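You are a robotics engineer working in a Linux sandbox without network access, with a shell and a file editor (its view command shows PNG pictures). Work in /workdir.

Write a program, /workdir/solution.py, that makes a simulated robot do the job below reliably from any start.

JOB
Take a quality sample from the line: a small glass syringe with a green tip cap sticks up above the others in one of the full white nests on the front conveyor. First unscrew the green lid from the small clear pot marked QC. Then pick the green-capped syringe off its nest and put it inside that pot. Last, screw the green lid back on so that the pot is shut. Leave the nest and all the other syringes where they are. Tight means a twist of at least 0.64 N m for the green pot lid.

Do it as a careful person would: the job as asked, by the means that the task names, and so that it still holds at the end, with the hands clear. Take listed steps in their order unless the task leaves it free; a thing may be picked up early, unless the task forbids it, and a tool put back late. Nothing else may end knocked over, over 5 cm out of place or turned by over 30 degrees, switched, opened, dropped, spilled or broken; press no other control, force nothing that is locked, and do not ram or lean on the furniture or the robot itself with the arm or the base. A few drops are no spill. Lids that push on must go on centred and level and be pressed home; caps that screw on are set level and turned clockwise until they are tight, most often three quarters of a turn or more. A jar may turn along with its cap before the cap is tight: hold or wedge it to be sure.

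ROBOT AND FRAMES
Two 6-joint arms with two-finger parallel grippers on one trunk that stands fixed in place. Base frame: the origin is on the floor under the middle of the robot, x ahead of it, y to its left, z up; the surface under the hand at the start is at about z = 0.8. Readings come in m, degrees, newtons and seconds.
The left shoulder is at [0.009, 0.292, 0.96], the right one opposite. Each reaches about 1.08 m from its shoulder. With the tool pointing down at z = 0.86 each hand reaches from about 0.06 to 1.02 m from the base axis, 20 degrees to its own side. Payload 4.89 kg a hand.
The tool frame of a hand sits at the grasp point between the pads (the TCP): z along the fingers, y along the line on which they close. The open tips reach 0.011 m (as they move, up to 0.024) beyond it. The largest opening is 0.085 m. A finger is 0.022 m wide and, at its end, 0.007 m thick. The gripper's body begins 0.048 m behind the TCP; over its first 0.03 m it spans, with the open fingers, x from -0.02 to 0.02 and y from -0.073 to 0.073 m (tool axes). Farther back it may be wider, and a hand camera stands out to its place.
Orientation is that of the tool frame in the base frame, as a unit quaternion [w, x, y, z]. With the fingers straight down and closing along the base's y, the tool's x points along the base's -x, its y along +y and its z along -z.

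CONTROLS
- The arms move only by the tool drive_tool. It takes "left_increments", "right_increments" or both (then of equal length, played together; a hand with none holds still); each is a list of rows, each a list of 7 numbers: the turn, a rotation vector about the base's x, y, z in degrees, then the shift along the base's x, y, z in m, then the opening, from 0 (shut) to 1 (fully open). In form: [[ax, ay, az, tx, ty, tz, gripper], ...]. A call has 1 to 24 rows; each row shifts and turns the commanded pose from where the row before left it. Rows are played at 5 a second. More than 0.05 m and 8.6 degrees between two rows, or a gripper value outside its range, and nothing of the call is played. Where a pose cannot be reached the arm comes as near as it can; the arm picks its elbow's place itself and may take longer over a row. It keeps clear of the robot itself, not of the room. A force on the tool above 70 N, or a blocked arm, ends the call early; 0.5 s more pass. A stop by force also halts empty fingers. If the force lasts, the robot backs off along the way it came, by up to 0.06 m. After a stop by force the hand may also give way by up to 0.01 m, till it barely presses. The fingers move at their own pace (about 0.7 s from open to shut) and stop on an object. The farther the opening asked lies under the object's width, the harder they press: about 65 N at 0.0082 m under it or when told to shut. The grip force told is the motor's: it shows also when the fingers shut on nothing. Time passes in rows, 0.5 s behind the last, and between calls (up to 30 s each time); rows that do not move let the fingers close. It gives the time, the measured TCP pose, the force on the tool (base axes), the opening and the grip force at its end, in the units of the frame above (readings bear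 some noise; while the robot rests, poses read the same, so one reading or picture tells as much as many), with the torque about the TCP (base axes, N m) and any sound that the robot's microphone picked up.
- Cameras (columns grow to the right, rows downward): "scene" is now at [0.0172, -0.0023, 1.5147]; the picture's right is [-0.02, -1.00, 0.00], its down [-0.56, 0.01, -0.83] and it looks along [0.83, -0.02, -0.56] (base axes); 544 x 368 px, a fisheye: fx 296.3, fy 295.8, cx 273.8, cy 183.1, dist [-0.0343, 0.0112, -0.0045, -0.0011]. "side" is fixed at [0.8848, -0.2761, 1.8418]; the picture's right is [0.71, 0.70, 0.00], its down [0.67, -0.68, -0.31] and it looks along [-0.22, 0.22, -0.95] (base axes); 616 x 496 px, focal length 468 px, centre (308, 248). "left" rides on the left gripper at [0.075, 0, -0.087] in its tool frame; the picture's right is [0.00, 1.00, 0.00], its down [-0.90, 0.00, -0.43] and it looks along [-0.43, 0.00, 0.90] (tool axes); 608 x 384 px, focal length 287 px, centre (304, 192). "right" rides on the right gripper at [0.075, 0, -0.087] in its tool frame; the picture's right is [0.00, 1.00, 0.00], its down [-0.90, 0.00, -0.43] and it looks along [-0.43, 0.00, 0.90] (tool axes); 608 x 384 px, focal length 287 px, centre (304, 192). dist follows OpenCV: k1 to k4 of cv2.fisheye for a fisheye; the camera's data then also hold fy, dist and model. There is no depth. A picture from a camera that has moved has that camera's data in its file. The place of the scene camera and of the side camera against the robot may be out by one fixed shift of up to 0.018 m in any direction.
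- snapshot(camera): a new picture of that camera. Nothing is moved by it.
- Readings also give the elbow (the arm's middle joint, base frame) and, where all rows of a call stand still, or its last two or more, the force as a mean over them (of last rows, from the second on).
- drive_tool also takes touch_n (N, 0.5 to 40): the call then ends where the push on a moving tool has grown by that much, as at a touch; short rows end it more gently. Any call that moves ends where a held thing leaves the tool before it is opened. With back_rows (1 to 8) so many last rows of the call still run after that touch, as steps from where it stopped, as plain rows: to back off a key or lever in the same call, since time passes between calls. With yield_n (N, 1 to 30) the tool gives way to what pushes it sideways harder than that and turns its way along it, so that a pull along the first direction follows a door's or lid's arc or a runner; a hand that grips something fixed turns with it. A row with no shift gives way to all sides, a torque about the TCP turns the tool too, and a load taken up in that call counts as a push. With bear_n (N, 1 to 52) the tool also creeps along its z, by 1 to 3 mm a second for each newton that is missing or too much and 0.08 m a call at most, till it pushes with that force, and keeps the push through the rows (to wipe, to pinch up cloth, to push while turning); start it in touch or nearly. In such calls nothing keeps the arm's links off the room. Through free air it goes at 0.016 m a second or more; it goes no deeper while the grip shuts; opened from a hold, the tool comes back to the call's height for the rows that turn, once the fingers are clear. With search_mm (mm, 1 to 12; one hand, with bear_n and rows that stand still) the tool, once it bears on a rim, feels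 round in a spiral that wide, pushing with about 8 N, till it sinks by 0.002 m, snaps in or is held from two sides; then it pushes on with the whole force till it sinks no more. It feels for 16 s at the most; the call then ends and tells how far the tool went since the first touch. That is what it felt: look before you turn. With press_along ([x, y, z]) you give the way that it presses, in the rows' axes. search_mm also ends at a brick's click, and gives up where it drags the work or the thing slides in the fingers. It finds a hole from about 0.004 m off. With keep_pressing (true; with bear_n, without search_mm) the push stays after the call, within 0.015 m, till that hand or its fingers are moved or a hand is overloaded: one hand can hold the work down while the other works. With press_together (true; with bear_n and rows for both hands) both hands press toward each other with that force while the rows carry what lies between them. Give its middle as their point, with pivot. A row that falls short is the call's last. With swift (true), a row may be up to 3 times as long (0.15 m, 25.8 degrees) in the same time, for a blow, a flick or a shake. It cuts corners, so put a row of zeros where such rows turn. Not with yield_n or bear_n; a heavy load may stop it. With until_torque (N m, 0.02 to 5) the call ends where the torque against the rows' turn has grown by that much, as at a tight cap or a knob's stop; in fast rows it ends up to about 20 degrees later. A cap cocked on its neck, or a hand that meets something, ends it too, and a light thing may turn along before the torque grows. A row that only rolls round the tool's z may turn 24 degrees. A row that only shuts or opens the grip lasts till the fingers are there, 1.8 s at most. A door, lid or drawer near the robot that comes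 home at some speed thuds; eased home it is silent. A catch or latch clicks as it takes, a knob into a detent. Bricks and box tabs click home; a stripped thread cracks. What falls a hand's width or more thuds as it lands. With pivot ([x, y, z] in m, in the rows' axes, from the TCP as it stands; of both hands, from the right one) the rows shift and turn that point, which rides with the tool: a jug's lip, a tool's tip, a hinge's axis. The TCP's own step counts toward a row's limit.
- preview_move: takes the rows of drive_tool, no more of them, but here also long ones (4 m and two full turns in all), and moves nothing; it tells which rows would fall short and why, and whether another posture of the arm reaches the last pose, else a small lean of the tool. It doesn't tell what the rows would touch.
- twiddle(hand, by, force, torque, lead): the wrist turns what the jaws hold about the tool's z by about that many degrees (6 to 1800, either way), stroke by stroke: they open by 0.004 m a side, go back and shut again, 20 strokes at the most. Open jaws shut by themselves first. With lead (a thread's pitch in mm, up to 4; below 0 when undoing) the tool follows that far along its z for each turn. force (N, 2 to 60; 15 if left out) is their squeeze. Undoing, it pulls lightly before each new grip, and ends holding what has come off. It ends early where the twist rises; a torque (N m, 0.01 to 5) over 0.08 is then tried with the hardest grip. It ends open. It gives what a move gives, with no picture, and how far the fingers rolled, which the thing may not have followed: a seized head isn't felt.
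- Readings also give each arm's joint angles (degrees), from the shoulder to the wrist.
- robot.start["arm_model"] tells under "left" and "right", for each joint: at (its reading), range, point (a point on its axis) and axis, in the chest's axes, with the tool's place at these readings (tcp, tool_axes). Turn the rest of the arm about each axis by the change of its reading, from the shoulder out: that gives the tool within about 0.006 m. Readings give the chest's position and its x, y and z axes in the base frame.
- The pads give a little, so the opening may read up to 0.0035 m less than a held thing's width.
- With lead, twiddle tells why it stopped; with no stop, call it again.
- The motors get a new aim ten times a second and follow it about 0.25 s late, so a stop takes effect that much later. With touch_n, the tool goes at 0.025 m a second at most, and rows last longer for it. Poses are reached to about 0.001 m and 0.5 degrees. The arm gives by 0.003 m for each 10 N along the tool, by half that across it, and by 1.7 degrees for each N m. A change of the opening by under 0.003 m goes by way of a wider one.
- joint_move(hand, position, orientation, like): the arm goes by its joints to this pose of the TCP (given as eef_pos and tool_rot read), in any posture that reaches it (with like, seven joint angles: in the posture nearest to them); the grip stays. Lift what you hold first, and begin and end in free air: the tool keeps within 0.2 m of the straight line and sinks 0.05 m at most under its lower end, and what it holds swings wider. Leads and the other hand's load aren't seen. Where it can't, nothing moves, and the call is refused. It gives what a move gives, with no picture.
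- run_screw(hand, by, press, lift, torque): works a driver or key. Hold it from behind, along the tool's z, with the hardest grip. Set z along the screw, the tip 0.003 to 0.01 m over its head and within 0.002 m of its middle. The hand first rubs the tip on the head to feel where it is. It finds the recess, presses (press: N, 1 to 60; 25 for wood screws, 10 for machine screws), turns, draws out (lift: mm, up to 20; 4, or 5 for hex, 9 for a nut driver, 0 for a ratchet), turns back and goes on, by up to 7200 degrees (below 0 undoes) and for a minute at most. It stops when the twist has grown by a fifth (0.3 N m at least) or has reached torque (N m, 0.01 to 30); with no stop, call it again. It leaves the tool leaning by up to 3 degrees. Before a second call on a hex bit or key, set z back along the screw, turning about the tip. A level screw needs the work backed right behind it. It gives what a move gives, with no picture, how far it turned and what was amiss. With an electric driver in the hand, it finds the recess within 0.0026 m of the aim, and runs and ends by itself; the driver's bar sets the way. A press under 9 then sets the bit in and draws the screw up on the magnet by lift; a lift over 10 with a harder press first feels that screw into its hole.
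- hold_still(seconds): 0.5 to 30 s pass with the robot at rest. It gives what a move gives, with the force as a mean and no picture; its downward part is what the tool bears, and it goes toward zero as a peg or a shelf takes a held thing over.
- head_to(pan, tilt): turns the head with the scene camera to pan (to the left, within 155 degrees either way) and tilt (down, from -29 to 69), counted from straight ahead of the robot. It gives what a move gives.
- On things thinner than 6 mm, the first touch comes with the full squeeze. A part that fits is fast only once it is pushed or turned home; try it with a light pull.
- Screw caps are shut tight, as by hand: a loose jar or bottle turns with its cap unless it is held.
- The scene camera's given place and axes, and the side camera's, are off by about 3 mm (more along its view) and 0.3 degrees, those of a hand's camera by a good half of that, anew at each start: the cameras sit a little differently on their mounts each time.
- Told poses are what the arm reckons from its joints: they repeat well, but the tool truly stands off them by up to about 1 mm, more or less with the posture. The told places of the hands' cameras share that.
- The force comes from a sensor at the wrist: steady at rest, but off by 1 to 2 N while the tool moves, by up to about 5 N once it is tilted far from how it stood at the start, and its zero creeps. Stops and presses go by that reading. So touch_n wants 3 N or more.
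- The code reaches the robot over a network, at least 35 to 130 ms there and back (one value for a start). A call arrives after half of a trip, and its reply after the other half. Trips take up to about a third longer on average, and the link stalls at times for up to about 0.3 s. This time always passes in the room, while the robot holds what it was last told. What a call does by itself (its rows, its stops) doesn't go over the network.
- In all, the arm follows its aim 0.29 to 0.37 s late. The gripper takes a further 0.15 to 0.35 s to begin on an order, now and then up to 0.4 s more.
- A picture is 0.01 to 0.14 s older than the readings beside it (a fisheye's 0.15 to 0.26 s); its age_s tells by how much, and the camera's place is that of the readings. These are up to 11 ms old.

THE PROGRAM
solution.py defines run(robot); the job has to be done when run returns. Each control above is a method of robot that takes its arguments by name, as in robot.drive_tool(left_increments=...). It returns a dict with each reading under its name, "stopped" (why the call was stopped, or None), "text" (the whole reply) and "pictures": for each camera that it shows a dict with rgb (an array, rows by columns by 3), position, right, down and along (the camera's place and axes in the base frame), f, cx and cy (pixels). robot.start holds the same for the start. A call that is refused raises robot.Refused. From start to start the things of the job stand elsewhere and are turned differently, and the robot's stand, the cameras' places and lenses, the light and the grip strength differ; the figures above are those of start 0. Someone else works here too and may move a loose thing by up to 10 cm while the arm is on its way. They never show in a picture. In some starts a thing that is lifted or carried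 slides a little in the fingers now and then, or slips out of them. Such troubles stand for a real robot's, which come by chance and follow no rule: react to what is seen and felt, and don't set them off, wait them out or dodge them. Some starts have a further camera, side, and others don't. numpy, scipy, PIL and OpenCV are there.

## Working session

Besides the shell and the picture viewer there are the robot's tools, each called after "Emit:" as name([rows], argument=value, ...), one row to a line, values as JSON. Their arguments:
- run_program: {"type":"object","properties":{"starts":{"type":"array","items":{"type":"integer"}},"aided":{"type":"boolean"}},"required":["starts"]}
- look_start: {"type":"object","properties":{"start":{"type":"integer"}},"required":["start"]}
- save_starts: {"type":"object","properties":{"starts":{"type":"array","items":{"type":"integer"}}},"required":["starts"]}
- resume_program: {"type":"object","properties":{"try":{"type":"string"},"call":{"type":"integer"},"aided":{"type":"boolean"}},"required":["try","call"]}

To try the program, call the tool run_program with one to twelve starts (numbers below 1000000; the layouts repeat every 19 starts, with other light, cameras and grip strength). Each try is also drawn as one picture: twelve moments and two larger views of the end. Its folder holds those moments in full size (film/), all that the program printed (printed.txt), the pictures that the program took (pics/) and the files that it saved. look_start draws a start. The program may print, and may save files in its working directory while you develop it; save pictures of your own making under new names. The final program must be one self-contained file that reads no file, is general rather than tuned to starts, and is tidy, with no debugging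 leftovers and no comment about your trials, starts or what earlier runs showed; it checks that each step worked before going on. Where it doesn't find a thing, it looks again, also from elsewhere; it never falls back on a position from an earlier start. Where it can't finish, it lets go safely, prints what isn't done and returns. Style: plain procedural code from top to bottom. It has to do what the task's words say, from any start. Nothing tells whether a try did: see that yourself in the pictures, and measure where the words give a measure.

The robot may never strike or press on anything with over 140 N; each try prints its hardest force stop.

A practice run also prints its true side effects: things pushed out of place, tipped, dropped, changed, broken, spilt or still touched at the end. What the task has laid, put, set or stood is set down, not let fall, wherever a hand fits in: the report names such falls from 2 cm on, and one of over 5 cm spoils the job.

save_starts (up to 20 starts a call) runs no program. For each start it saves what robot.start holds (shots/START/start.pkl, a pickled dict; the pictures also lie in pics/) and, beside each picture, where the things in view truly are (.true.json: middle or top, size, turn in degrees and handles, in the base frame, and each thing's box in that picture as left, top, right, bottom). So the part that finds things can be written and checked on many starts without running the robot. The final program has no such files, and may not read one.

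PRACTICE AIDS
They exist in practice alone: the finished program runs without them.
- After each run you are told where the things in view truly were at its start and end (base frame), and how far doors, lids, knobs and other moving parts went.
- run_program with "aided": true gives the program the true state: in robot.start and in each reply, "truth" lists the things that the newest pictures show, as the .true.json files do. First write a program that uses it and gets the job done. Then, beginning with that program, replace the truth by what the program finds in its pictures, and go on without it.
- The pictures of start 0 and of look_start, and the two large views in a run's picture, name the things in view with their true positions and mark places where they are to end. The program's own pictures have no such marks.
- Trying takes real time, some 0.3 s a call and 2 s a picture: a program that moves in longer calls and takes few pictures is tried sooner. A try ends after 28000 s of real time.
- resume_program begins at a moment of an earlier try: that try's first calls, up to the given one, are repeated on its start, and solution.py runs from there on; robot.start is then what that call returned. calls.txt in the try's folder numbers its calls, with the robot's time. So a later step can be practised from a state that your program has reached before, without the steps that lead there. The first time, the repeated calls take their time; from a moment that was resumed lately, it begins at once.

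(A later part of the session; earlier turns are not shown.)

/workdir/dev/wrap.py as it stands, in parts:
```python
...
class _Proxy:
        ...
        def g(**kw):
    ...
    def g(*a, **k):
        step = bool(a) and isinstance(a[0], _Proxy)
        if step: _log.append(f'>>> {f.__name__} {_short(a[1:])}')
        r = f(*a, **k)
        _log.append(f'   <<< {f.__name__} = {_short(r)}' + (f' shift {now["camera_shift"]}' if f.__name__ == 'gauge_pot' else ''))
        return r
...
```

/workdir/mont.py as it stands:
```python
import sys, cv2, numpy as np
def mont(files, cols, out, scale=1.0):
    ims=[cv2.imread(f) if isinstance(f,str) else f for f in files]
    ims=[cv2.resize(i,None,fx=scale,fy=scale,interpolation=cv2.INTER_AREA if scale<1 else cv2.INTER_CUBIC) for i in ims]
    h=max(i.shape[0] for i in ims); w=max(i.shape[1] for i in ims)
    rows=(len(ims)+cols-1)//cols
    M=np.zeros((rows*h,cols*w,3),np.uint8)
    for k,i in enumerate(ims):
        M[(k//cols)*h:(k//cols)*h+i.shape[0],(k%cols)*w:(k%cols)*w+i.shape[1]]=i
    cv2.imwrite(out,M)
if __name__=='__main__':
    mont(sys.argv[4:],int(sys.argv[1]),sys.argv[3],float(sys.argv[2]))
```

Emit:
run_program(starts=[14,15,16,17,18,19,20,21,22,23,24,25], aided=true)

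```text
start 14: the program ran to its end; ended at 230 s after 135 calls; force stops 0; side effects: none; picture: runs/011_start14/film.png
truly, at the start (base frame, m): quality sample pot middle [0.444, 0.05, 0.841], turned -90.0 degrees; green capped syringe middle [0.926, -0.085, 0.948], turned -90.0 degrees; front right syringe nest middle [0.976, -0.085, 0.906], turned -90.0 degrees; red pot lid middle [0.569, -0.08, 0.879], turned -90.0 degrees; reject pot middle [0.569, -0.08, 0.841], turned -90.0 degrees; blue sample rack middle [0.725, 0.37, 0.817], turned -90.0 degrees; green pot lid middle [0.444, 0.05, 0.879], turned -90.0 degrees; steel tray middle [0.576, 0.12, 0.809], turned -88.0 degrees; red emergency stop button middle [0.557, -0.545, 0.907], slid to 0.0 (shut 0.0, open 0.007); syringe middle [0.883, 0.302, 0.884], turned -90.0 degrees; syringe middle [0.883, 0.267, 0.884], turned -90.0 degrees; row lifter switch middle [0.462, -0.545, 0.888], turned to 45.0 degrees (shut -45.0, open 45.0); syringe middle [0.883, 0.233, 0.884], turned -90.0 degrees; syringe middle [0.893, 0.285, 0.884], turned -90.0 degrees; syringe middle [0.893, 0.25, 0.884], turned -90.0 degrees; syringe middle [0.903, 0.302, 0.884], turned -90.0 degrees
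truly, at the end (base frame, m): quality sample pot middle [0.443, 0.049, 0.841], turned -91.0 degrees; green capped syringe middle [0.442, 0.049, 0.835], turned 30.0 degrees; front right syringe nest middle [0.976, -0.085, 0.906], turned -90.0 degrees; green pot lid middle [0.443, 0.049, 0.879], turned 5.0 degrees; steel tray middle [0.576, 0.12, 0.809], turned -88.0 degrees; red pot lid middle [0.569, -0.08, 0.879], turned -90.0 degrees; reject pot middle [0.569, -0.08, 0.841], turned -90.0 degrees; blue sample rack middle [0.725, 0.37, 0.817], turned -90.0 degrees
truly, parts that move: red emergency stop button slides from 0 (shut) to 7 (open) mm: 0 at the start, 0 to 0 on the way, 0 at the end; row lifter switch turns from -45 (shut) to 45 (open) degrees: 45 at the start, 45 to 45 on the way, 45 at the end; nest stops switch turns from -45 (shut) to 45 (open) degrees: -45 at the start, -45 to -45 on the way, -45 at the end; right cupboard door turns from 0 (shut) to 100 (open) degrees: 0 at the start, 0 to 0 on the way, 0 at the end
EVENTS []

start 15: the program ran to its end; ended at 225 s after 129 calls; force stops 0; side effects: none; picture: runs/011_start15/film.png
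truly, at the start (base frame, m): quality sample pot middle [0.54, -0.104, 0.841], turned -90.0 degrees; green capped syringe middle [0.876, -0.085, 0.948], turned -90.0 degrees; front right syringe nest middle [0.926, -0.085, 0.906], turned -90.0 degrees; red emergency stop button middle [0.507, -0.545, 0.907], slid to 0.0 (shut 0.0, open 0.007); red pot lid middle [0.665, -0.234, 0.879], turned -90.0 degrees; row lifter switch middle [0.412, -0.545, 0.888], turned to 45.0 degrees (shut -45.0, open 45.0); reject pot middle [0.665, -0.234, 0.841], turned -90.0 degrees; green pot lid middle [0.54, -0.104, 0.879], turned -90.0 degrees; blue reset button middle [0.505, -0.635, 0.885], slid to -0.0 (shut 0.0, open 0.004); syringe middle [0.833, 0.164, 0.884], turned -90.0 degrees; syringe middle [0.833, 0.199, 0.884], turned -90.0 degrees; nest stops switch middle [0.412, -0.635, 0.888], turned to -45.0 degrees (shut -45.0, open 45.0); syringe middle [0.843, 0.147, 0.884], turned -90.0 degrees; syringe middle [0.833, 0.233, 0.884], turned -90.0 degrees; syringe middle [0.843, 0.182, 0.884], turned -90.0 degrees; steel tray middle [0.672, -0.034, 0.809], turned -88.0 degrees
truly, at the end (base frame, m): quality sample pot middle [0.542, -0.103, 0.841], turned -90.0 degrees; green capped syringe middle [0.542, -0.102, 0.835], turned 18.0 degrees; front right syringe nest middle [0.926, -0.085, 0.906], turned -90.0 degrees; green pot lid middle [0.542, -0.103, 0.879], turned 9.0 degrees; steel tray middle [0.672, -0.034, 0.809], turned -88.0 degrees; red pot lid middle [0.665, -0.234, 0.879], turned -90.0 degrees; reject pot middle [0.665, -0.234, 0.841], turned -90.0 degrees; syringe middle [0.833, -0.008, 0.884], turned -90.0 degrees; syringe middle [0.833, -0.042, 0.884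], turned -90.0 degrees; syringe middle [0.833, -0.111, 0.884], turned -90.0 degrees; syringe middle [0.833, -0.076, 0.884], turned -90.0 degrees; syringe middle [0.833, -0.145, 0.884], turned -90.0 degrees; syringe middle [0.843, -0.025, 0.884], turned -90.0 degrees; syringe middle [0.843, -0.094, 0.884], turned -90.0 degrees; syringe middle [0.843, -0.128, 0.884], turned -90.0 degrees; syringe middle [0.843, -0.059, 0.884], turned -90.0 degrees
truly, parts that move: red emergency stop button slides from 0 (shut) to 7 (open) mm: 0 at the start, 0 to 0 on the way, 0 at the end; row lifter switch turns from -45 (shut) to 45 (open) degrees: 45 at the start, 45 to 45 on the way, 45 at the end; blue reset button slides from 0 (shut) to 4 (open) mm: -0 at the start, -0 to -0 on the way, -0 at the end; nest stops switch turns from -45 (shut) to 45 (open) degrees: -45 at the start, -45 to -45 on the way, -45 at the end
EVENTS []

start 16: the program ran to its end; ended at 229 s after 133 calls; force stops 0; side effects: none; picture: runs/011_start16/film.png
truly, at the start (base frame, m): quality sample pot middle [0.431, 0.0, 0.841], turned -90.0 degrees; green capped syringe middle [0.926, -0.135, 0.948], turned -90.0 degrees; front right syringe nest middle [0.976, -0.135, 0.906], turned -90.0 degrees; red pot lid middle [0.556, -0.13, 0.879], turned -90.0 degrees; reject pot middle [0.556, -0.13, 0.841], turned -90.0 degrees; green pot lid middle [0.431, 0.0, 0.879], turned -90.0 degrees; steel tray middle [0.563, 0.07, 0.809], turned -88.0 degrees; red emergency stop button middle [0.557, -0.595, 0.907], slid to 0.0 (shut 0.0, open 0.007); row lifter switch middle [0.462, -0.595, 0.888], turned to 45.0 degrees (shut -45.0, open 45.0); blue sample rack middle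 [0.725, 0.32, 0.817], turned -90.0 degrees; syringe middle [0.883, -0.195, 0.884], turned -90.0 degrees; syringe middle [0.883, -0.161, 0.884], turned -90.0 degrees; syringe middle [0.893, -0.213, 0.884], turned -90.0 degrees
truly, at the end (base frame, m): quality sample pot middle [0.431, -0.001, 0.841], turned -90.0 degrees; green capped syringe middle [0.43, -0.001, 0.834], turned 26.0 degrees; front right syringe nest middle [0.976, -0.135, 0.906], turned -90.0 degrees; green pot lid middle [0.431, -0.001, 0.879], turned 10.0 degrees; steel tray middle [0.563, 0.07, 0.809], turned -88.0 degrees; red pot lid middle [0.556, -0.13, 0.879], turned -90.0 degrees; reject pot middle [0.556, -0.13, 0.841], turned -90.0 degrees; blue sample rack middle [0.725, 0.32, 0.817], turned -90.0 degrees
truly, parts that move: red emergency stop button slides from 0 (shut) to 7 (open) mm: 0 at the start, 0 to 0 on the way, 0 at the end; row lifter switch turns from -45 (shut) to 45 (open) degrees: 45 at the start, 45 to 45 on the way, 45 at the end; nest stops switch turns from -45 (shut) to 45 (open) degrees: -45 at the start, -45 to -45 on the way, -45 at the end; blue reset button slides from 0 (shut) to 4 (open) mm: -0 at the start, -0 to -0 on the way, -0 at the end; right cupboard door turns from 0 (shut) to 100 (open) degrees: 0 at the start, 0 to 0 on the way, 0 at the end
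EVENTS []

start 17: the program ran to its end; ended at 225 s after 138 calls; force stops 0; side effects: none; picture: runs/011_start17/film.png
truly, at the start (base frame, m): quality sample pot middle [0.59, -0.123, 0.841], turned -90.0 degrees; green capped syringe middle [0.926, -0.085, 0.948], turned -90.0 degrees; front right syringe nest middle [0.976, -0.085, 0.906], turned -90.0 degrees; red pot lid middle [0.715, -0.253, 0.879], turned -90.0 degrees; red emergency stop button middle [0.557, -0.545, 0.907], slid to 0.0 (shut 0.0, open 0.007); reject pot middle [0.715, -0.253, 0.841], turned -90.0 degrees; green pot lid middle [0.59, -0.123, 0.879], turned -90.0 degrees; row lifter switch middle [0.462, -0.545, 0.888], turned to 45.0 degrees (shut -45.0, open 45.0); blue reset button middle [0.555, -0.635, 0.885], slid to -0.0 (shut 0.0, open 0.004); syringe middle [0.893, -0.162, 0.884], turned -90.0 degrees; syringe middle [0.883, -0.145, 0.884], turned -90.0 degrees; nest stops switch middle [0.462, -0.635, 0.888], turned to -45.0 degrees (shut -45.0, open 45.0); blue sample rack middle [0.725, 0.37, 0.817], turned -90.0 degrees; syringe middle [0.913, -0.162, 0.884], turned -90.0 degrees; syringe middle [0.903, -0.145, 0.884], turned -90.0 degrees; syringe middle [0.893, -0.128, 0.884], turned -90.0 degrees
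truly, at the end (base frame, m): quality sample pot middle [0.59, -0.124, 0.841], turned -91.0 degrees; green capped syringe middle [0.59, -0.123, 0.835], turned 23.0 degrees; front right syringe nest middle [0.976, -0.085, 0.906], turned -90.0 degrees; green pot lid middle [0.59, -0.124, 0.879], turned 7.0 degrees; steel tray middle [0.722, -0.053, 0.809], turned -88.0 degrees; red pot lid middle [0.715, -0.253, 0.879], turned -90.0 degrees; reject pot middle [0.715, -0.253, 0.841], turned -90.0 degrees; syringe middle [0.883, -0.111, 0.884], turned -90.0 degrees; syringe middle [0.883, -0.145, 0.884], turned -90.0 degrees; syringe middle [0.883, -0.076, 0.884], turned -90.0 degrees; syringe middle [0.883, -0.042, 0.884], turned -90.0 degrees; syringe middle [0.883, -0.008, 0.884], turned -90.0 degrees; syringe middle [0.893, -0.128, 0.884], turned -90.0 degrees; syringe middle [0.893, -0.094, 0.884], turned -90.0 degrees; syringe middle [0.893, -0.162, 0.884], turned -90.0 degrees; syringe middle [0.893, -0.025, 0.884], turned -90.0 degrees
truly, parts that move: red emergency stop button slides from 0 (shut) to 7 (open) mm: 0 at the start, 0 to 0 on the way, 0 at the end; row lifter switch turns from -45 (shut) to 45 (open) degrees: 45 at the start, 45 to 45 on the way, 45 at the end; blue reset button slides from 0 (shut) to 4 (open) mm: -0 at the start, -0 to -0 on the way, -0 at the end; nest stops switch turns from -45 (shut) to 45 (open) degrees: -45 at the start, -45 to -45 on the way, -45 at the end
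EVENTS []

start 18: the program ran to its end; ended at 237 s after 138 calls; force stops 0; side effects: none; picture: runs/011_start18/film.png
truly, at the start (base frame, m): quality sample pot middle [0.459, 0.05, 0.841], turned -90.0 degrees; green capped syringe middle [0.926, -0.085, 0.948], turned -90.0 degrees; front right syringe nest middle [0.976, -0.085, 0.906], turned -90.0 degrees; red pot lid middle [0.584, -0.08, 0.879], turned -90.0 degrees; blue sample rack middle [0.725, 0.37, 0.817], turned -90.0 degrees; green pot lid middle [0.459, 0.05, 0.879], turned -90.0 degrees; steel tray middle [0.591, 0.12, 0.809], turned -88.0 degrees; reject pot middle [0.584, -0.08, 0.841], turned -90.0 degrees; syringe middle [0.883, 0.302, 0.884], turned -90.0 degrees; syringe middle [0.883, 0.267, 0.884], turned -90.0 degrees; syringe middle [0.883, 0.233, 0.884], turned -90.0 degrees; red emergency stop button middle [0.557, -0.545, 0.907], slid to 0.0 (shut 0.0, open 0.007); syringe middle [0.893, 0.285, 0.884], turned -90.0 degrees; syringe middle [0.893, 0.25, 0.884], turned -90.0 degrees; syringe middle [0.883, 0.199, 0.884], turned -90.0 degrees; syringe middle [0.893, 0.216, 0.884], turned -90.0 degrees
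truly, at the end (base frame, m): quality sample pot middle [0.459, 0.05, 0.841], turned -91.0 degrees; green capped syringe middle [0.46, 0.049, 0.83], turned 12.0 degrees; front right syringe nest middle [0.976, -0.085, 0.906], turned -90.0 degrees; green pot lid middle [0.459, 0.05, 0.879], turned 8.0 degrees; steel tray middle [0.591, 0.12, 0.809], turned -88.0 degrees; red pot lid middle [0.584, -0.08, 0.879], turned -90.0 degrees; reject pot middle [0.584, -0.08, 0.841], turned -90.0 degrees; blue sample rack middle [0.725, 0.37, 0.817], turned -90.0 degrees
truly, parts that move: red emergency stop button slides from 0 (shut) to 7 (open) mm: 0 at the start, 0 to 0 on the way, 0 at the end; row lifter switch turns from -45 (shut) to 45 (open) degrees: 45 at the start, 45 to 45 on the way, 45 at the end; blue reset button slides from 0 (shut) to 4 (open) mm: -0 at the start, -0 to -0 on the way, -0 at the end; nest stops switch turns from -45 (shut) to 45 (open) degrees: -45 at the start, -45 to -45 on the way, -45 at the end; right cupboard door turns from 0 (shut) to 100 (open) degrees: 0 at the start, 0 to 0 on the way, 0 at the end
EVENTS []

start 19: the program ran to its end; ended at 215 s after 136 calls; force stops 0; side effects: none; picture: runs/011_start19/film.png
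truly, at the start (base frame, m): quality sample pot middle [0.59, -0.044, 0.841], turned -90.0 degrees; green capped syringe middle [0.926, -0.085, 0.948], turned -90.0 degrees; front right syringe nest middle [0.976, -0.085, 0.906], turned -90.0 degrees; red pot lid middle [0.715, -0.174, 0.879], turned -90.0 degrees; red emergency stop button middle [0.557, -0.545, 0.907], slid to 0.0 (shut 0.0, open 0.007); row lifter switch middle [0.462, -0.545, 0.888], turned to 45.0 degrees (shut -45.0, open 45.0); reject pot middle [0.715, -0.174, 0.841], turned -90.0 degrees; green pot lid middle [0.59, -0.044, 0.879], turned -90.0 degrees; blue reset button middle [0.555, -0.635, 0.885], slid to -0.0 (shut 0.0, open 0.004); nest stops switch middle [0.462, -0.635, 0.888], turned to -45.0 degrees (shut -45.0, open 45.0); syringe middle [0.883, -0.145, 0.884], turned -90.0 degrees; syringe middle [0.893, -0.163, 0.884], turned -90.0 degrees; blue sample rack middle [0.725, 0.37, 0.817], turned -90.0 degrees
truly, at the end (base frame, m): quality sample pot middle [0.592, -0.044, 0.841], turned -90.0 degrees; green capped syringe middle [0.594, -0.042, 0.835], turned 23.0 degrees; front right syringe nest middle [0.976, -0.085, 0.906], turned -90.0 degrees; green pot lid middle [0.592, -0.044, 0.879], turned -82.0 degrees; steel tray middle [0.722, 0.026, 0.809], turned -88.0 degrees; red pot lid middle [0.715, -0.174, 0.879], turned -90.0 degrees; reject pot middle [0.715, -0.174, 0.841], turned -90.0 degrees; syringe middle [0.883, -0.042, 0.884], turned -90.0 degrees; syringe middle [0.883, -0.077, 0.884], turned -90.0 degrees; syringe middle [0.883, -0.008, 0.884], turned -90.0 degrees; syringe middle [0.883, -0.111, 0.884], turned -90.0 degrees; syringe middle [0.893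, -0.059, 0.884], turned -90.0 degrees; syringe middle [0.893, -0.025, 0.884], turned -90.0 degrees; syringe middle [0.893, -0.094, 0.884], turned -90.0 degrees; syringe middle [0.883, -0.145, 0.884], turned -90.0 degrees; syringe middle [0.903, -0.042, 0.884], turned -90.0 degrees
truly, parts that move: red emergency stop button slides from 0 (shut) to 7 (open) mm: 0 at the start, 0 to 0 on the way, 0 at the end; row lifter switch turns from -45 (shut) to 45 (open) degrees: 45 at the start, 45 to 45 on the way, 45 at the end; blue reset button slides from 0 (shut) to 4 (open) mm: -0 at the start, -0 to -0 on the way, -0 at the end; nest stops switch turns from -45 (shut) to 45 (open) degrees: -45 at the start, -45 to -45 on the way, -45 at the end
EVENTS []

start 20: the program ran to its end; ended at 235 s after 139 calls; force stops 0; side effects: none; picture: runs/011_start20/film.png
truly, at the start (base frame, m): quality sample pot middle [0.54, 0.103, 0.841], turned -90.0 degrees; green capped syringe middle [0.876, -0.085, 0.948], turned -90.0 degrees; front right syringe nest middle [0.926, -0.085, 0.906], turned -90.0 degrees; red pot lid middle [0.665, -0.027, 0.879], turned -90.0 degrees; reject pot middle [0.665, -0.027, 0.841], turned -90.0 degrees; green pot lid middle [0.54, 0.103, 0.879], turned -90.0 degrees; blue sample rack middle [0.675, 0.37, 0.817], turned -90.0 degrees; syringe middle [0.833, 0.302, 0.884], turned -90.0 degrees; syringe middle [0.833, -0.111, 0.884], turned -90.0 degrees; syringe middle [0.833, -0.145, 0.884], turned -90.0 degrees; syringe middle [0.833, 0.268, 0.884], turned -90.0 degrees; syringe middle [0.833, -0.076, 0.884], turned -90.0 degrees; syringe middle [0.843, 0.285, 0.884], turned -90.0 degrees; syringe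 middle [0.843, -0.128, 0.884], turned -90.0 degrees; syringe middle [0.843, -0.094, 0.884], turned -90.0 degrees; syringe middle [0.843, -0.162, 0.884], turned -90.0 degrees
truly, at the end (base frame, m): quality sample pot middle [0.542, 0.103, 0.841], turned -92.0 degrees; green capped syringe middle [0.542, 0.105, 0.835], turned 35.0 degrees; front right syringe nest middle [0.926, -0.085, 0.906], turned -90.0 degrees; green pot lid middle [0.542, 0.103, 0.879], turned 9.0 degrees; steel tray middle [0.672, 0.173, 0.809], turned -88.0 degrees; red pot lid middle [0.665, -0.027, 0.879], turned -90.0 degrees; blue sample rack middle [0.675, 0.37, 0.817], turned -90.0 degrees; reject pot middle [0.665, -0.027, 0.841], turned -90.0 degrees; syringe middle [0.833, 0.164, 0.884], turned -90.0 degrees; syringe middle [0.843, 0.147, 0.884], turned -90.0 degrees; syringe middle [0.833, 0.199, 0.884], turned -90.0 degrees; syringe middle [0.843, 0.182, 0.884], turned -90.0 degrees; syringe middle [0.833, -0.008, 0.884], turned -90.0 degrees; syringe middle [0.853, 0.164, 0.884], turned -90.0 degrees; syringe middle [0.833, 0.233, 0.884], turned -90.0 degrees; syringe middle [0.843, 0.216, 0.884], turned -90.0 degrees
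truly, parts that move: red emergency stop button slides from 0 (shut) to 7 (open) mm: 0 at the start, 0 to 0 on the way, 0 at the end; row lifter switch turns from -45 (shut) to 45 (open) degrees: 45 at the start, 45 to 45 on the way, 45 at the end; blue reset button slides from 0 (shut) to 4 (open) mm: -0 at the start, -0 to -0 on the way, -0 at the end; nest stops switch turns from -45 (shut) to 45 (open) degrees: -45 at the start, -45 to -45 on the way, -45 at the end
EVENTS []

start 21: the program ran to its end; ended at 236 s after 139 calls; force stops 0; side effects: none; picture: runs/011_start21/film.png
truly, at the start (base frame, m): quality sample pot middle [0.59, 0.004, 0.841], turned -90.0 degrees; green capped syringe middle [0.926, -0.085, 0.948], turned -90.0 degrees; front right syringe nest middle [0.976, -0.085, 0.906], turned -90.0 degrees; red emergency stop button middle [0.557, -0.545, 0.907], slid to 0.0 (shut 0.0, open 0.007); green pot lid middle [0.59, 0.004, 0.879], turned -90.0 degrees; row lifter switch middle [0.462, -0.545, 0.888], turned to 45.0 degrees (shut -45.0, open 45.0); red pot lid middle [0.715, -0.126, 0.879], turned -90.0 degrees; reject pot middle [0.715, -0.126, 0.841], turned -90.0 degrees; blue reset button middle [0.555, -0.635, 0.885], slid to -0.0 (shut 0.0, open 0.004); nest stops switch middle [0.462, -0.635, 0.888], turned to -45.0 degrees (shut -45.0, open 45.0); syringe middle [0.893, -0.163, 0.884], turned -90.0 degrees; syringe middle [0.883, -0.145, 0.884], turned -90.0 degrees; steel tray middle [0.722, 0.074, 0.809], turned -88.0 degrees; syringe middle [0.913, -0.163, 0.884], turned -90.0 degrees; syringe middle [0.903, -0.145, 0.884], turned -90.0 degrees; syringe middle [0.893, -0.128, 0.884],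 turned -90.0 degrees
truly, at the end (base frame, m): quality sample pot middle [0.589, 0.003, 0.841], turned -96.0 degrees; green capped syringe middle [0.59, 0.005, 0.835], turned 20.0 degrees; front right syringe nest middle [0.976, -0.085, 0.906], turned -90.0 degrees; green pot lid middle [0.589, 0.003, 0.879], turned 6.0 degrees; steel tray middle [0.722, 0.074, 0.809], turned -88.0 degrees; red pot lid middle [0.715, -0.126, 0.879], turned -90.0 degrees; reject pot middle [0.715, -0.126, 0.841], turned -90.0 degrees; syringe middle [0.883, -0.008, 0.884], turned -90.0 degrees; syringe middle [0.883, -0.042, 0.884], turned -90.0 degrees; blue sample rack middle [0.725, 0.37, 0.817], turned -90.0 degrees; syringe middle [0.883, -0.077, 0.884], turned -90.0 degrees; syringe middle [0.893, -0.025, 0.884], turned -90.0 degrees; syringe middle [0.893, -0.059, 0.884], turned -90.0 degrees; syringe middle [0.903, -0.008, 0.884], turned -90.0 degrees; syringe middle [0.883, -0.111, 0.884], turned -90.0 degrees; syringe middle [0.903, -0.042, 0.884], turned -90.0 degrees
truly, parts that move: red emergency stop button slides from 0 (shut) to 7 (open) mm: 0 at the start, 0 to 0 on the way, 0 at the end; row lifter switch turns from -45 (shut) to 45 (open) degrees: 45 at the start, 45 to 45 on the way, 45 at the end; blue reset button slides from 0 (shut) to 4 (open) mm: -0 at the start, -0 to -0 on the way, -0 at the end; nest stops switch turns from -45 (shut) to 45 (open) degrees: -45 at the start, -45 to -45 on the way, -45 at the end
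EVENTS []

start 22: the program ran to its end; ended at 236 s after 138 calls; force stops 0; side effects: none; picture: runs/011_start22/film.png
truly, at the start (base frame, m): quality sample pot middle [0.59, -0.109, 0.841], turned -90.0 degrees; green capped syringe middle [0.926, -0.085, 0.948], turned -90.0 degrees; front right syringe nest middle [0.976, -0.085, 0.906], turned -90.0 degrees; red emergency stop button middle [0.557, -0.545, 0.907], slid to 0.0 (shut 0.0, open 0.007); row lifter switch middle [0.462, -0.545, 0.888], turned to 45.0 degrees (shut -45.0, open 45.0); blue reset button middle [0.555, -0.635, 0.885], slid to -0.0 (shut 0.0, open 0.004); red pot lid middle [0.715, -0.239, 0.879], turned -90.0 degrees; nest stops switch middle [0.462, -0.635, 0.888], turned to -45.0 degrees (shut -45.0, open 45.0); reject pot middle [0.715, -0.239, 0.841], turned -90.0 degrees; white lamp test button middle [0.555, -0.715, 0.885], slid to -0.0 (shut 0.0, open 0.004); green pot lid middle [0.59, -0.109, 0.879], turned -90.0 degrees; red air valve lever middle [0.85, -0.735, 0.892], turned to 0.0 degrees (shut 0.0, open 90.0); blue bottle cap middle [1.01, -0.61, 0.933], turned -90.0 degrees; syringe middle [0.893, -0.163, 0.884], turned -90.0 degrees; syringe middle [0.883, -0.145, 0.884], turned -90.0 degrees; blue sample rack middle [0.725, 0.37, 0.817], turned -90.0 degrees
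truly, at the end (base frame, m): quality sample pot middle [0.59, -0.109, 0.841], turned -91.0 degrees; green capped syringe middle [0.59, -0.108, 0.835], turned 25.0 degrees; front right syringe nest middle [0.976, -0.085, 0.906], turned -90.0 degrees; green pot lid middle [0.59, -0.109, 0.879], turned 6.0 degrees; steel tray middle [0.722, -0.039, 0.809], turned -88.0 degrees; red pot lid middle [0.715, -0.239, 0.879], turned -90.0 degrees; reject pot middle [0.715, -0.239, 0.841], turned -90.0 degrees; syringe middle [0.883, -0.111, 0.884], turned -90.0 degrees; syringe middle [0.883, -0.077, 0.884], turned -90.0 degrees; syringe middle [0.883, -0.145, 0.884], turned -90.0 degrees; syringe middle [0.883, -0.008, 0.884], turned -90.0 degrees; syringe middle [0.883, -0.042, 0.884], turned -90.0 degrees; syringe middle [0.893, -0.094, 0.884], turned -90.0 degrees; syringe middle [0.893, -0.128, 0.884], turned -90.0 degrees; syringe middle [0.893, -0.059, 0.884], turned -90.0 degrees; syringe middle [0.893, -0.163, 0.884], turned -90.0 degrees
truly, parts that move: red emergency stop button slides from 0 (shut) to 7 (open) mm: 0 at the start, 0 to 0 on the way, 0 at the end; row lifter switch turns from -45 (shut) to 45 (open) degrees: 45 at the start, 45 to 45 on the way, 45 at the end; blue reset button slides from 0 (shut) to 4 (open) mm: -0 at the start, -0 to -0 on the way, -0 at the end; nest stops switch turns from -45 (shut) to 45 (open) degrees: -45 at the start, -45 to -45 on the way, -45 at the end; white lamp test button slides from 0 (shut) to 4 (open) mm: -0 at the start, -0 to -0 on the way, -0 at the end; red air valve lever turns from 0 (shut) to 90 (open) degrees: 0 at the start, 0 to 0 on the way, 0 at the end
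EVENTS []

start 23: the program ran to its end; ended at 237 s after 139 calls; force stops 0; side effects: none; picture: runs/011_start23/film.png
truly, at the start (base frame, m): quality sample pot middle [0.54, -0.035, 0.841], turned -90.0 degrees; green capped syringe middle [0.876, -0.085, 0.948], turned -90.0 degrees; front right syringe nest middle [0.926, -0.085, 0.906], turned -90.0 degrees; red pot lid middle [0.665, -0.165, 0.879], turned -90.0 degrees; green pot lid middle [0.54, -0.035, 0.879], turned -90.0 degrees; reject pot middle [0.665, -0.165, 0.841], turned -90.0 degrees; red emergency stop button middle [0.507, -0.545, 0.907], slid to 0.0 (shut 0.0, open 0.007); row lifter switch middle [0.412, -0.545, 0.888], turned to 45.0 degrees (shut -45.0, open 45.0); syringe middle [0.833, -0.145, 0.884], turned -90.0 degrees; syringe middle [0.843, -0.163, 0.884], turned -90.0 degrees; syringe middle [0.833, 0.199, 0.884], turned -90.0 degrees; grey capped syringe middle [0.885, 0.179, 0.948], turned -90.0 degrees; syringe middle [0.833, 0.164, 0.884], turned -90.0 degrees; syringe middle [0.833, 0.233, 0.884], turned -90.0 degrees; syringe middle [0.843, -0.128, 0.884], turned -90.0 degrees; syringe middle [0.853, -0.145, 0.884], turned -90.0 degrees
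truly, at the end (base frame, m): quality sample pot middle [0.54, -0.035, 0.841], turned -91.0 degrees; green capped syringe middle [0.54, -0.034, 0.835], turned 25.0 degrees; front right syringe nest middle [0.926, -0.085, 0.906], turned -90.0 degrees; green pot lid middle [0.54, -0.035, 0.879], turned 6.0 degrees; steel tray middle [0.672, 0.035, 0.809], turned -88.0 degrees; red pot lid middle [0.665, -0.165, 0.879], turned -90.0 degrees; reject pot middle [0.665, -0.165, 0.841], turned -90.0 degrees; syringe middle [0.833, -0.042, 0.884], turned -90.0 degrees; syringe middle [0.833, -0.008, 0.884], turned -90.0 degrees; syringe middle [0.833, -0.077, 0.884], turned -90.0 degrees; syringe middle [0.833, -0.111, 0.884], turned -90.0 degrees; syringe middle [0.843, -0.025, 0.884], turned -90.0 degrees; syringe middle [0.843, -0.059, 0.884], turned -90.0 degrees; syringe middle [0.843, -0.094, 0.884], turned -90.0 degrees; syringe middle [0.853, -0.042, 0.884], turned -90.0 degrees; syringe middle [0.833, -0.145, 0.884], turned -90.0 degrees
truly, parts that move: red emergency stop button slides from 0 (shut) to 7 (open) mm: 0 at the start, 0 to 0 on the way, 0 at the end; row lifter switch turns from -45 (shut) to 45 (open) degrees: 45 at the start, 45 to 45 on the way, 45 at the end; blue reset button slides from 0 (shut) to 4 (open) mm: -0 at the start, -0 to -0 on the way, -0 at the end; nest stops switch turns from -45 (shut) to 45 (open) degrees: -45 at the start, -45 to -45 on the way, -45 at the end
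EVENTS []

start 24: the program ran to its end; ended at 236 s after 143 calls; force stops 0; side effects: none; picture: runs/011_start24/film.png
truly, at the start (base frame, m): quality sample pot middle [0.59, -0.062, 0.841], turned -90.0 degrees; green capped syringe middle [0.926, -0.035, 0.948], turned -90.0 degrees; front right syringe nest middle [0.976, -0.035, 0.906], turned -90.0 degrees; red pot lid middle [0.715, -0.192, 0.879], turned -90.0 degrees; green pot lid middle [0.59, -0.062, 0.879], turned -90.0 degrees; red emergency stop button middle [0.557, -0.495, 0.907], slid to 0.0 (shut 0.0, open 0.007); reject pot middle [0.715, -0.192, 0.841], turned -90.0 degrees; row lifter switch middle [0.462, -0.495, 0.888], turned to 45.0 degrees (shut -45.0, open 45.0); blue reset button middle [0.555, -0.585, 0.885], slid to -0.0 (shut 0.0, open 0.004); nest stops switch middle [0.462, -0.585, 0.888], turned to -45.0 degrees (shut -45.0, open 45.0); syringe middle [0.883, -0.095, 0.884], turned -90.0 degrees; syringe middle [0.893, -0.113, 0.884], turned -90.0 degrees
truly, at the end (base frame, m): quality sample pot middle [0.592, -0.061, 0.841], turned -90.0 degrees; green capped syringe middle [0.59, -0.06, 0.835], turned 34.0 degrees; front right syringe nest middle [0.976, -0.035, 0.906], turned -90.0 degrees; green pot lid middle [0.592, -0.061, 0.879], turned 6.0 degrees; steel tray middle [0.722, 0.008, 0.809], turned -88.0 degrees; red pot lid middle [0.715, -0.192, 0.879], turned -90.0 degrees; reject pot middle [0.715, -0.192, 0.841], turned -90.0 degrees; syringe middle [0.883, -0.061, 0.884], turned -90.0 degrees; syringe middle [0.883, -0.095, 0.884], turned -90.0 degrees; syringe middle [0.883, -0.027, 0.884], turned -90.0 degrees; syringe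 middle [0.883, 0.008, 0.884], turned -90.0 degrees; syringe middle [0.883, 0.042, 0.884], turned -90.0 degrees; syringe middle [0.893, -0.078, 0.884], turned -90.0 degrees; syringe middle [0.893, -0.044, 0.884], turned -90.0 degrees; syringe middle [0.893, -0.113, 0.884], turned -90.0 degrees; syringe middle [0.893, -0.009, 0.884], turned -90.0 degrees
truly, parts that move: red emergency stop button slides from 0 (shut) to 7 (open) mm: 0 at the start, 0 to 0 on the way, 0 at the end; row lifter switch turns from -45 (shut) to 45 (open) degrees: 45 at the start, 45 to 45 on the way, 45 at the end; blue reset button slides from 0 (shut) to 4 (open) mm: -0 at the start, -0 to -0 on the way, -0 at the end; nest stops switch turns from -45 (shut) to 45 (open) degrees: -45 at the start, -45 to -45 on the way, -45 at the end; white lamp test button slides from 0 (shut) to 4 (open) mm: -0 at the start, -0 to -0 on the way, -0 at the end; front belt switch turns from -50 (shut) to 50 (open) degrees: 0 at the start, 0 to 0 on the way, 0 at the end
EVENTS []

start 25: the program ran to its end; ended at 232 s after 141 calls; force stops 0; side effects: none; picture: runs/011_start25/film.png
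truly, at the start (base frame, m): quality sample pot middle [0.498, 0.05, 0.841], turned -90.0 degrees; green capped syringe middle [0.976, -0.085, 0.948], turned -90.0 degrees; front right syringe nest middle [1.026, -0.085, 0.906], turned -90.0 degrees; red pot lid middle [0.623, -0.08, 0.879], turned -90.0 degrees; reject pot middle [0.623, -0.08, 0.841], turned -90.0 degrees; green pot lid middle [0.498, 0.05, 0.879], turned -90.0 degrees; steel tray middle [0.63, 0.12, 0.809], turned -88.0 degrees; syringe middle [0.933, -0.145, 0.884], turned -90.0 degrees; syringe middle [0.933, -0.111, 0.884], turned -90.0 degrees; syringe middle [0.943, -0.163, 0.884], turned -90.0 degrees; syringe middle [0.943, -0.128, 0.884], turned -90.0 degrees; syringe middle [0.933, -0.077, 0.884], turned -90.0 degrees; syringe middle [0.943, -0.094, 0.884], turned -90.0 degrees; syringe middle [0.953, -0.145, 0.884], turned -90.0 degrees; red emergency stop button middle [0.607, -0.545, 0.907], slid to 0.0 (shut 0.0, open 0.007); syringe middle [0.953, -0.111, 0.884], turned -90.0 degrees
truly, at the end (base frame, m): quality sample pot middle [0.496, 0.048, 0.841], turned -92.0 degrees; green capped syringe middle [0.497, 0.05, 0.835], turned 24.0 degrees; front right syringe nest middle [1.026, -0.085, 0.906], turned -90.0 degrees; green pot lid middle [0.496, 0.048, 0.879], turned 6.0 degrees; steel tray middle [0.63, 0.12, 0.809], turned -88.0 degrees; red pot lid middle [0.623, -0.08, 0.879], turned -90.0 degrees; reject pot middle [0.623, -0.08, 0.841], turned -90.0 degrees; blue sample rack middle [0.775, 0.37, 0.817], turned -90.0 degrees
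truly, parts that move: red emergency stop button slides from 0 (shut) to 7 (open) mm: 0 at the start, 0 to 0 on the way, 0 at the end; row lifter switch turns from -45 (shut) to 45 (open) degrees: 45 at the start, 45 to 45 on the way, 45 at the end; nest stops switch turns from -45 (shut) to 45 (open) degrees: -45 at the start, -45 to -45 on the way, -45 at the end; blue reset button slides from 0 (shut) to 4 (open) mm: -0 at the start, -0 to -0 on the way, -0 at the end; right cupboard door turns from 0 (shut) to 100 (open) degrees: 0 at the start, 0 to 0 on the way, 0 at the end
EVENTS []
```

```bash
cd /workdir && cat > dev/summ.py <<'E'
import sys,re
import numpy as np
from scipy.spatial.transform import Rotation as R
# in-hand offsets (tool frame, mm) of held things whenever truth is logged, final twist, lid after seating
for d in sys.argv[1:]:
    L=open(d+'/log.txt').read().split('\n')
    sec='';out=[];pose=None;tz=0;stop={}
    for l in L:
        if l.startswith('>>>'):
            n=l.split()[1]
            if n not in('grip_lid_centred',): sec=n
        m=re.match(r'\d+ t\S+ \S+ r \[(.*?)\] y(\S+) l(\S+) F\[.*?\] Tz(\S+) w(\S+) g(\S+)',l)
        if m:
            pose=(np.array(eval(m[1])),R.from_euler('ZY',[float(m[2]),180-float(m[3])],degrees=True),float(m[5]),float(m[6]))
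            if sec=='screw_shut': tz=max(tz,float(m[4]))
            if 'stopped' in l: stop[sec]=pose[0][2]
        m=re.search(r'TRUE (.*?) \(\[(.*?)\], (.*?), (.*?)\)',l)
        if m and pose:
            c=np.array(eval(m[2]))
            if pose[3]>10 and (('lid' in m[1] and pose[2]>.04) or ('syr' in m[1] and pose[2]<.03)):
                out.append(f"{sec[:8]}:{m[1].split()[-1][:3]}{(1000*pose[1].inv().apply(c-pose[0])).round().astype(int).tolist()}t{m[4]}")
            elif 'lid' in m[1] and sec=='seat_lid': out.append(f'seated z{c[2]} t{m[4]}')
    print(d.split('/')[-1],' '.join(out),'down',stop.get('set_lid_down'),'seat',stop.get('seat_lid'),'Tz',tz)
E
python3 dev/summ.py runs/010_start{2,3,4,5,6,7,8,9,10,11,12,13} runs/011_start*
```

```text
010_start2 put_in_p:syr[17, -1, 40]t15 pick_lid:lid[2, 0, 15]t0 seat_lid:lid[2, 0, 15]t1 seated z0.882 t0 down 0.8211 seat 0.8974 Tz 0.97
010_start3 put_in_p:syr[18, 0, 38]t15 pick_lid:lid[3, 0, 15]t0 seat_lid:lid[2, 1, 16]t0 seated z0.882 t0 down 0.8218 seat 0.9063 Tz 1.06
010_start4 put_in_p:syr[15, 0, 39]t15 pick_lid:lid[1, 0, 15]t0 seat_lid:lid[0, 0, 15]t0 seated z0.882 t0 down 0.8215 seat 0.8974 Tz 1.04
010_start5 put_in_p:syr[19, -1, 37]t14 pick_lid:lid[1, 0, 16]t0 seat_lid:lid[1, 0, 12]t0 seated z0.882 t0 down 0.8228 seat 0.9023 Tz 1.04
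010_start6 put_in_p:syr[16, -1, 39]t15 pick_lid:lid[0, 0, 15]t0 seat_lid:lid[1, -1, 16]t1 seated z0.882 t0 down 0.8227 seat 0.8971 Tz 0.94
010_start7 put_in_p:syr[13, 0, 40]t15 seat_lid:lid[0, 0, 10]t0 seated z0.882 t0 down 0.8213 seat 0.8922 Tz 1.04
010_start8 put_in_p:syr[13, 1, 39]t15 pick_lid:lid[0, 1, 15]t0 seat_lid:lid[-1, -1, 15]t0 seated z0.882 t0 down 0.8222 seat 0.8971 Tz 1.04
010_start9 put_in_p:syr[15, 0, 39]t15 pick_lid:lid[0, 0, 15]t0 seat_lid:lid[1, 0, 15]t0 seated z0.882 t0 down 0.8215 seat 0.8977 Tz 1.02
010_start10 put_in_p:syr[16, 0, 39]t15 pick_lid:lid[1, 1, 16]t0 seat_lid:lid[2, 0, 16]t0 seated z0.886 t16 down 0.823 seat 0.9066 Tz 1.07
010_start11 put_in_p:syr[17, 0, 38]t15 pick_lid:lid[1, -1, 15]t0 seat_lid:lid[1, -1, 15]t0 seated z0.882 t0 down 0.8222 seat 0.8974 Tz 1.0
010_start12 put_in_p:syr[17, 0, 38]t16 pick_lid:lid[2, 0, 15]t0 seat_lid:lid[1, 0, 15]t0 seated z0.882 t0 down 0.8218 seat 0.9056 Tz 1.06
010_start13 put_in_p:syr[15, 1, 38]t16 seat_lid:lid[1, 1, 16]t0 seated z0.882 t0 down 0.8218 seat 0.9061 Tz 1.03
011_start14 put_in_p:syr[17, 0, 39]t15 pick_lid:lid[2, 0, 15]t0 seat_lid:lid[2, 0, 16]t0 seated z0.882 t0 down 0.8218 seat 0.9063 Tz 1.06
011_start15 put_in_p:syr[15, 1, 39]t15 pick_lid:lid[1, 0, 15]t0 seat_lid:lid[1, 0, 15]t0 seated z0.882 t0 down 0.8228 seat 0.9057 Tz 0.94
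011_start16 put_in_p:syr[17, 0, 38]t15 seat_lid:lid[2, 0, 15]t0 seated z0.882 t0 down 0.8219 seat 0.8967 Tz 0.97
011_start17 put_in_p:syr[18, 0, 40]t14 pick_lid:lid[2, 0, 15]t0 seat_lid:lid[2, 0, 15]t0 seated z0.882 t0 down 0.8225 seat 0.9063 Tz 1.03
011_start18 put_in_p:syr[17, 0, 38]t15 pick_lid:lid[2, 1, 14]t0 seat_lid:lid[1, 0, 9]t0 seated z0.882 t0 down 0.8209 seat 0.8996 Tz 1.05
011_start19 put_in_p:syr[16, 0, 39]t15 pick_lid:lid[1, 1, 16]t0 seat_lid:lid[1, 0, 16]t0 seated z0.882 t0 down 0.823 seat 0.9068 Tz 1.03
011_start20 put_in_p:syr[16, 0, 38]t15 pick_lid:lid[1, 1, 15]t0 seat_lid:lid[1, 0, 16]t0 seated z0.882 t0 down 0.8219 seat 0.9059 Tz 0.93
011_start21 put_in_p:syr[15, 0, 37]t15 pick_lid:lid[1, 0, 14]t0 seat_lid:lid[2, 0, 15]t0 seated z0.882 t0 down 0.8211 seat 0.9053 Tz 0.98
011_start22 put_in_p:syr[16, 0, 41]t15 seat_lid:lid[1, -1, 15]t1 seated z0.882 t0 down 0.8221 seat 0.8976 Tz 1.04
011_start23 put_in_p:syr[16, 0, 38]t15 pick_lid:lid[1, -1, 15]t0 seat_lid:lid[2, 1, 8]t1 seated z0.882 t0 down 0.8213 seat 0.8908 Tz 1.05
011_start24 put_in_p:syr[15, 1, 40]t15 pick_lid:lid[-1, 0, 15]t0 seat_lid:lid[0, 0, 13]t0 seated z0.882 t0 down 0.8221 seat 0.9029 Tz 1.02
011_start25 put_in_p:syr[15, 1, 39]t15 seat_lid:lid[1, 0, 16]t0 seated z0.882 t0 down 0.8221 seat 0.9061 Tz 1.01
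```

```bash
cd /workdir && ls runs/011_start23/pics | grep png | tr '\n' ' '; echo; grep -n "snap" runs/011_start23/log.txt | tr '\n' ' '; echo; ls runs/010_start10/pics | grep png | tr '\n' ' '
```

```text
000_left.png 000_right.png 000_scene.png 000_side.png 003_scene.png 007_left.png 009_left.png 011_left.png 013_left.png 016_left.png 019_right.png 022_right.png 084_left.png 088_right.png 090_right.png 092_right.png 094_right.png 097_right.png 099_right.png 104_right.png 112_left.png 114_right.png 117_right.png 121_right.png 125_right.png 130_left.png 166_left.png 170_left.png 
5:3 snap scene 14:6 snap left 18:8 snap left 21:10 snap left 24:12 snap left 27:14 snap left 33:16 snap right 38:19 snap right 94:65 snap left 101:68 snap right 104:70 snap right 108:72 snap right 111:74 snap right 115:76 snap right 119:78 snap right 126:82 snap right 134:89 snap left 140:91 snap right 144:93 snap right 150:97 snap right 156:100 snap right 162:104 snap left 199:136 snap left 206:139 snap left 
000_left.png 000_right.png 000_scene.png 000_side.png 003_scene.png 006_left.png 009_left.png 011_left.png 013_left.png 016_left.png 018_right.png 022_right.png 082_left.png 086_right.png 088_right.png 090_right.png 092_right.png 095_right.png 097_right.png 102_right.png 110_left.png 112_right.png 115_right.png 119_right.png 123_right.png 126_left.png 163_left.png 167_left.png 
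```

```bash
cd /workdir && P=runs/011_start23/pics; python3 mont.py 3 0.85 v/a.png $P/016_left.png $P/084_left.png $P/112_left.png $P/104_right.png $P/121_right.png $P/125_right.png $P/130_left.png runs/010_start10/pics/126_left.png $P/166_left.png
```

```text
(no output)
```

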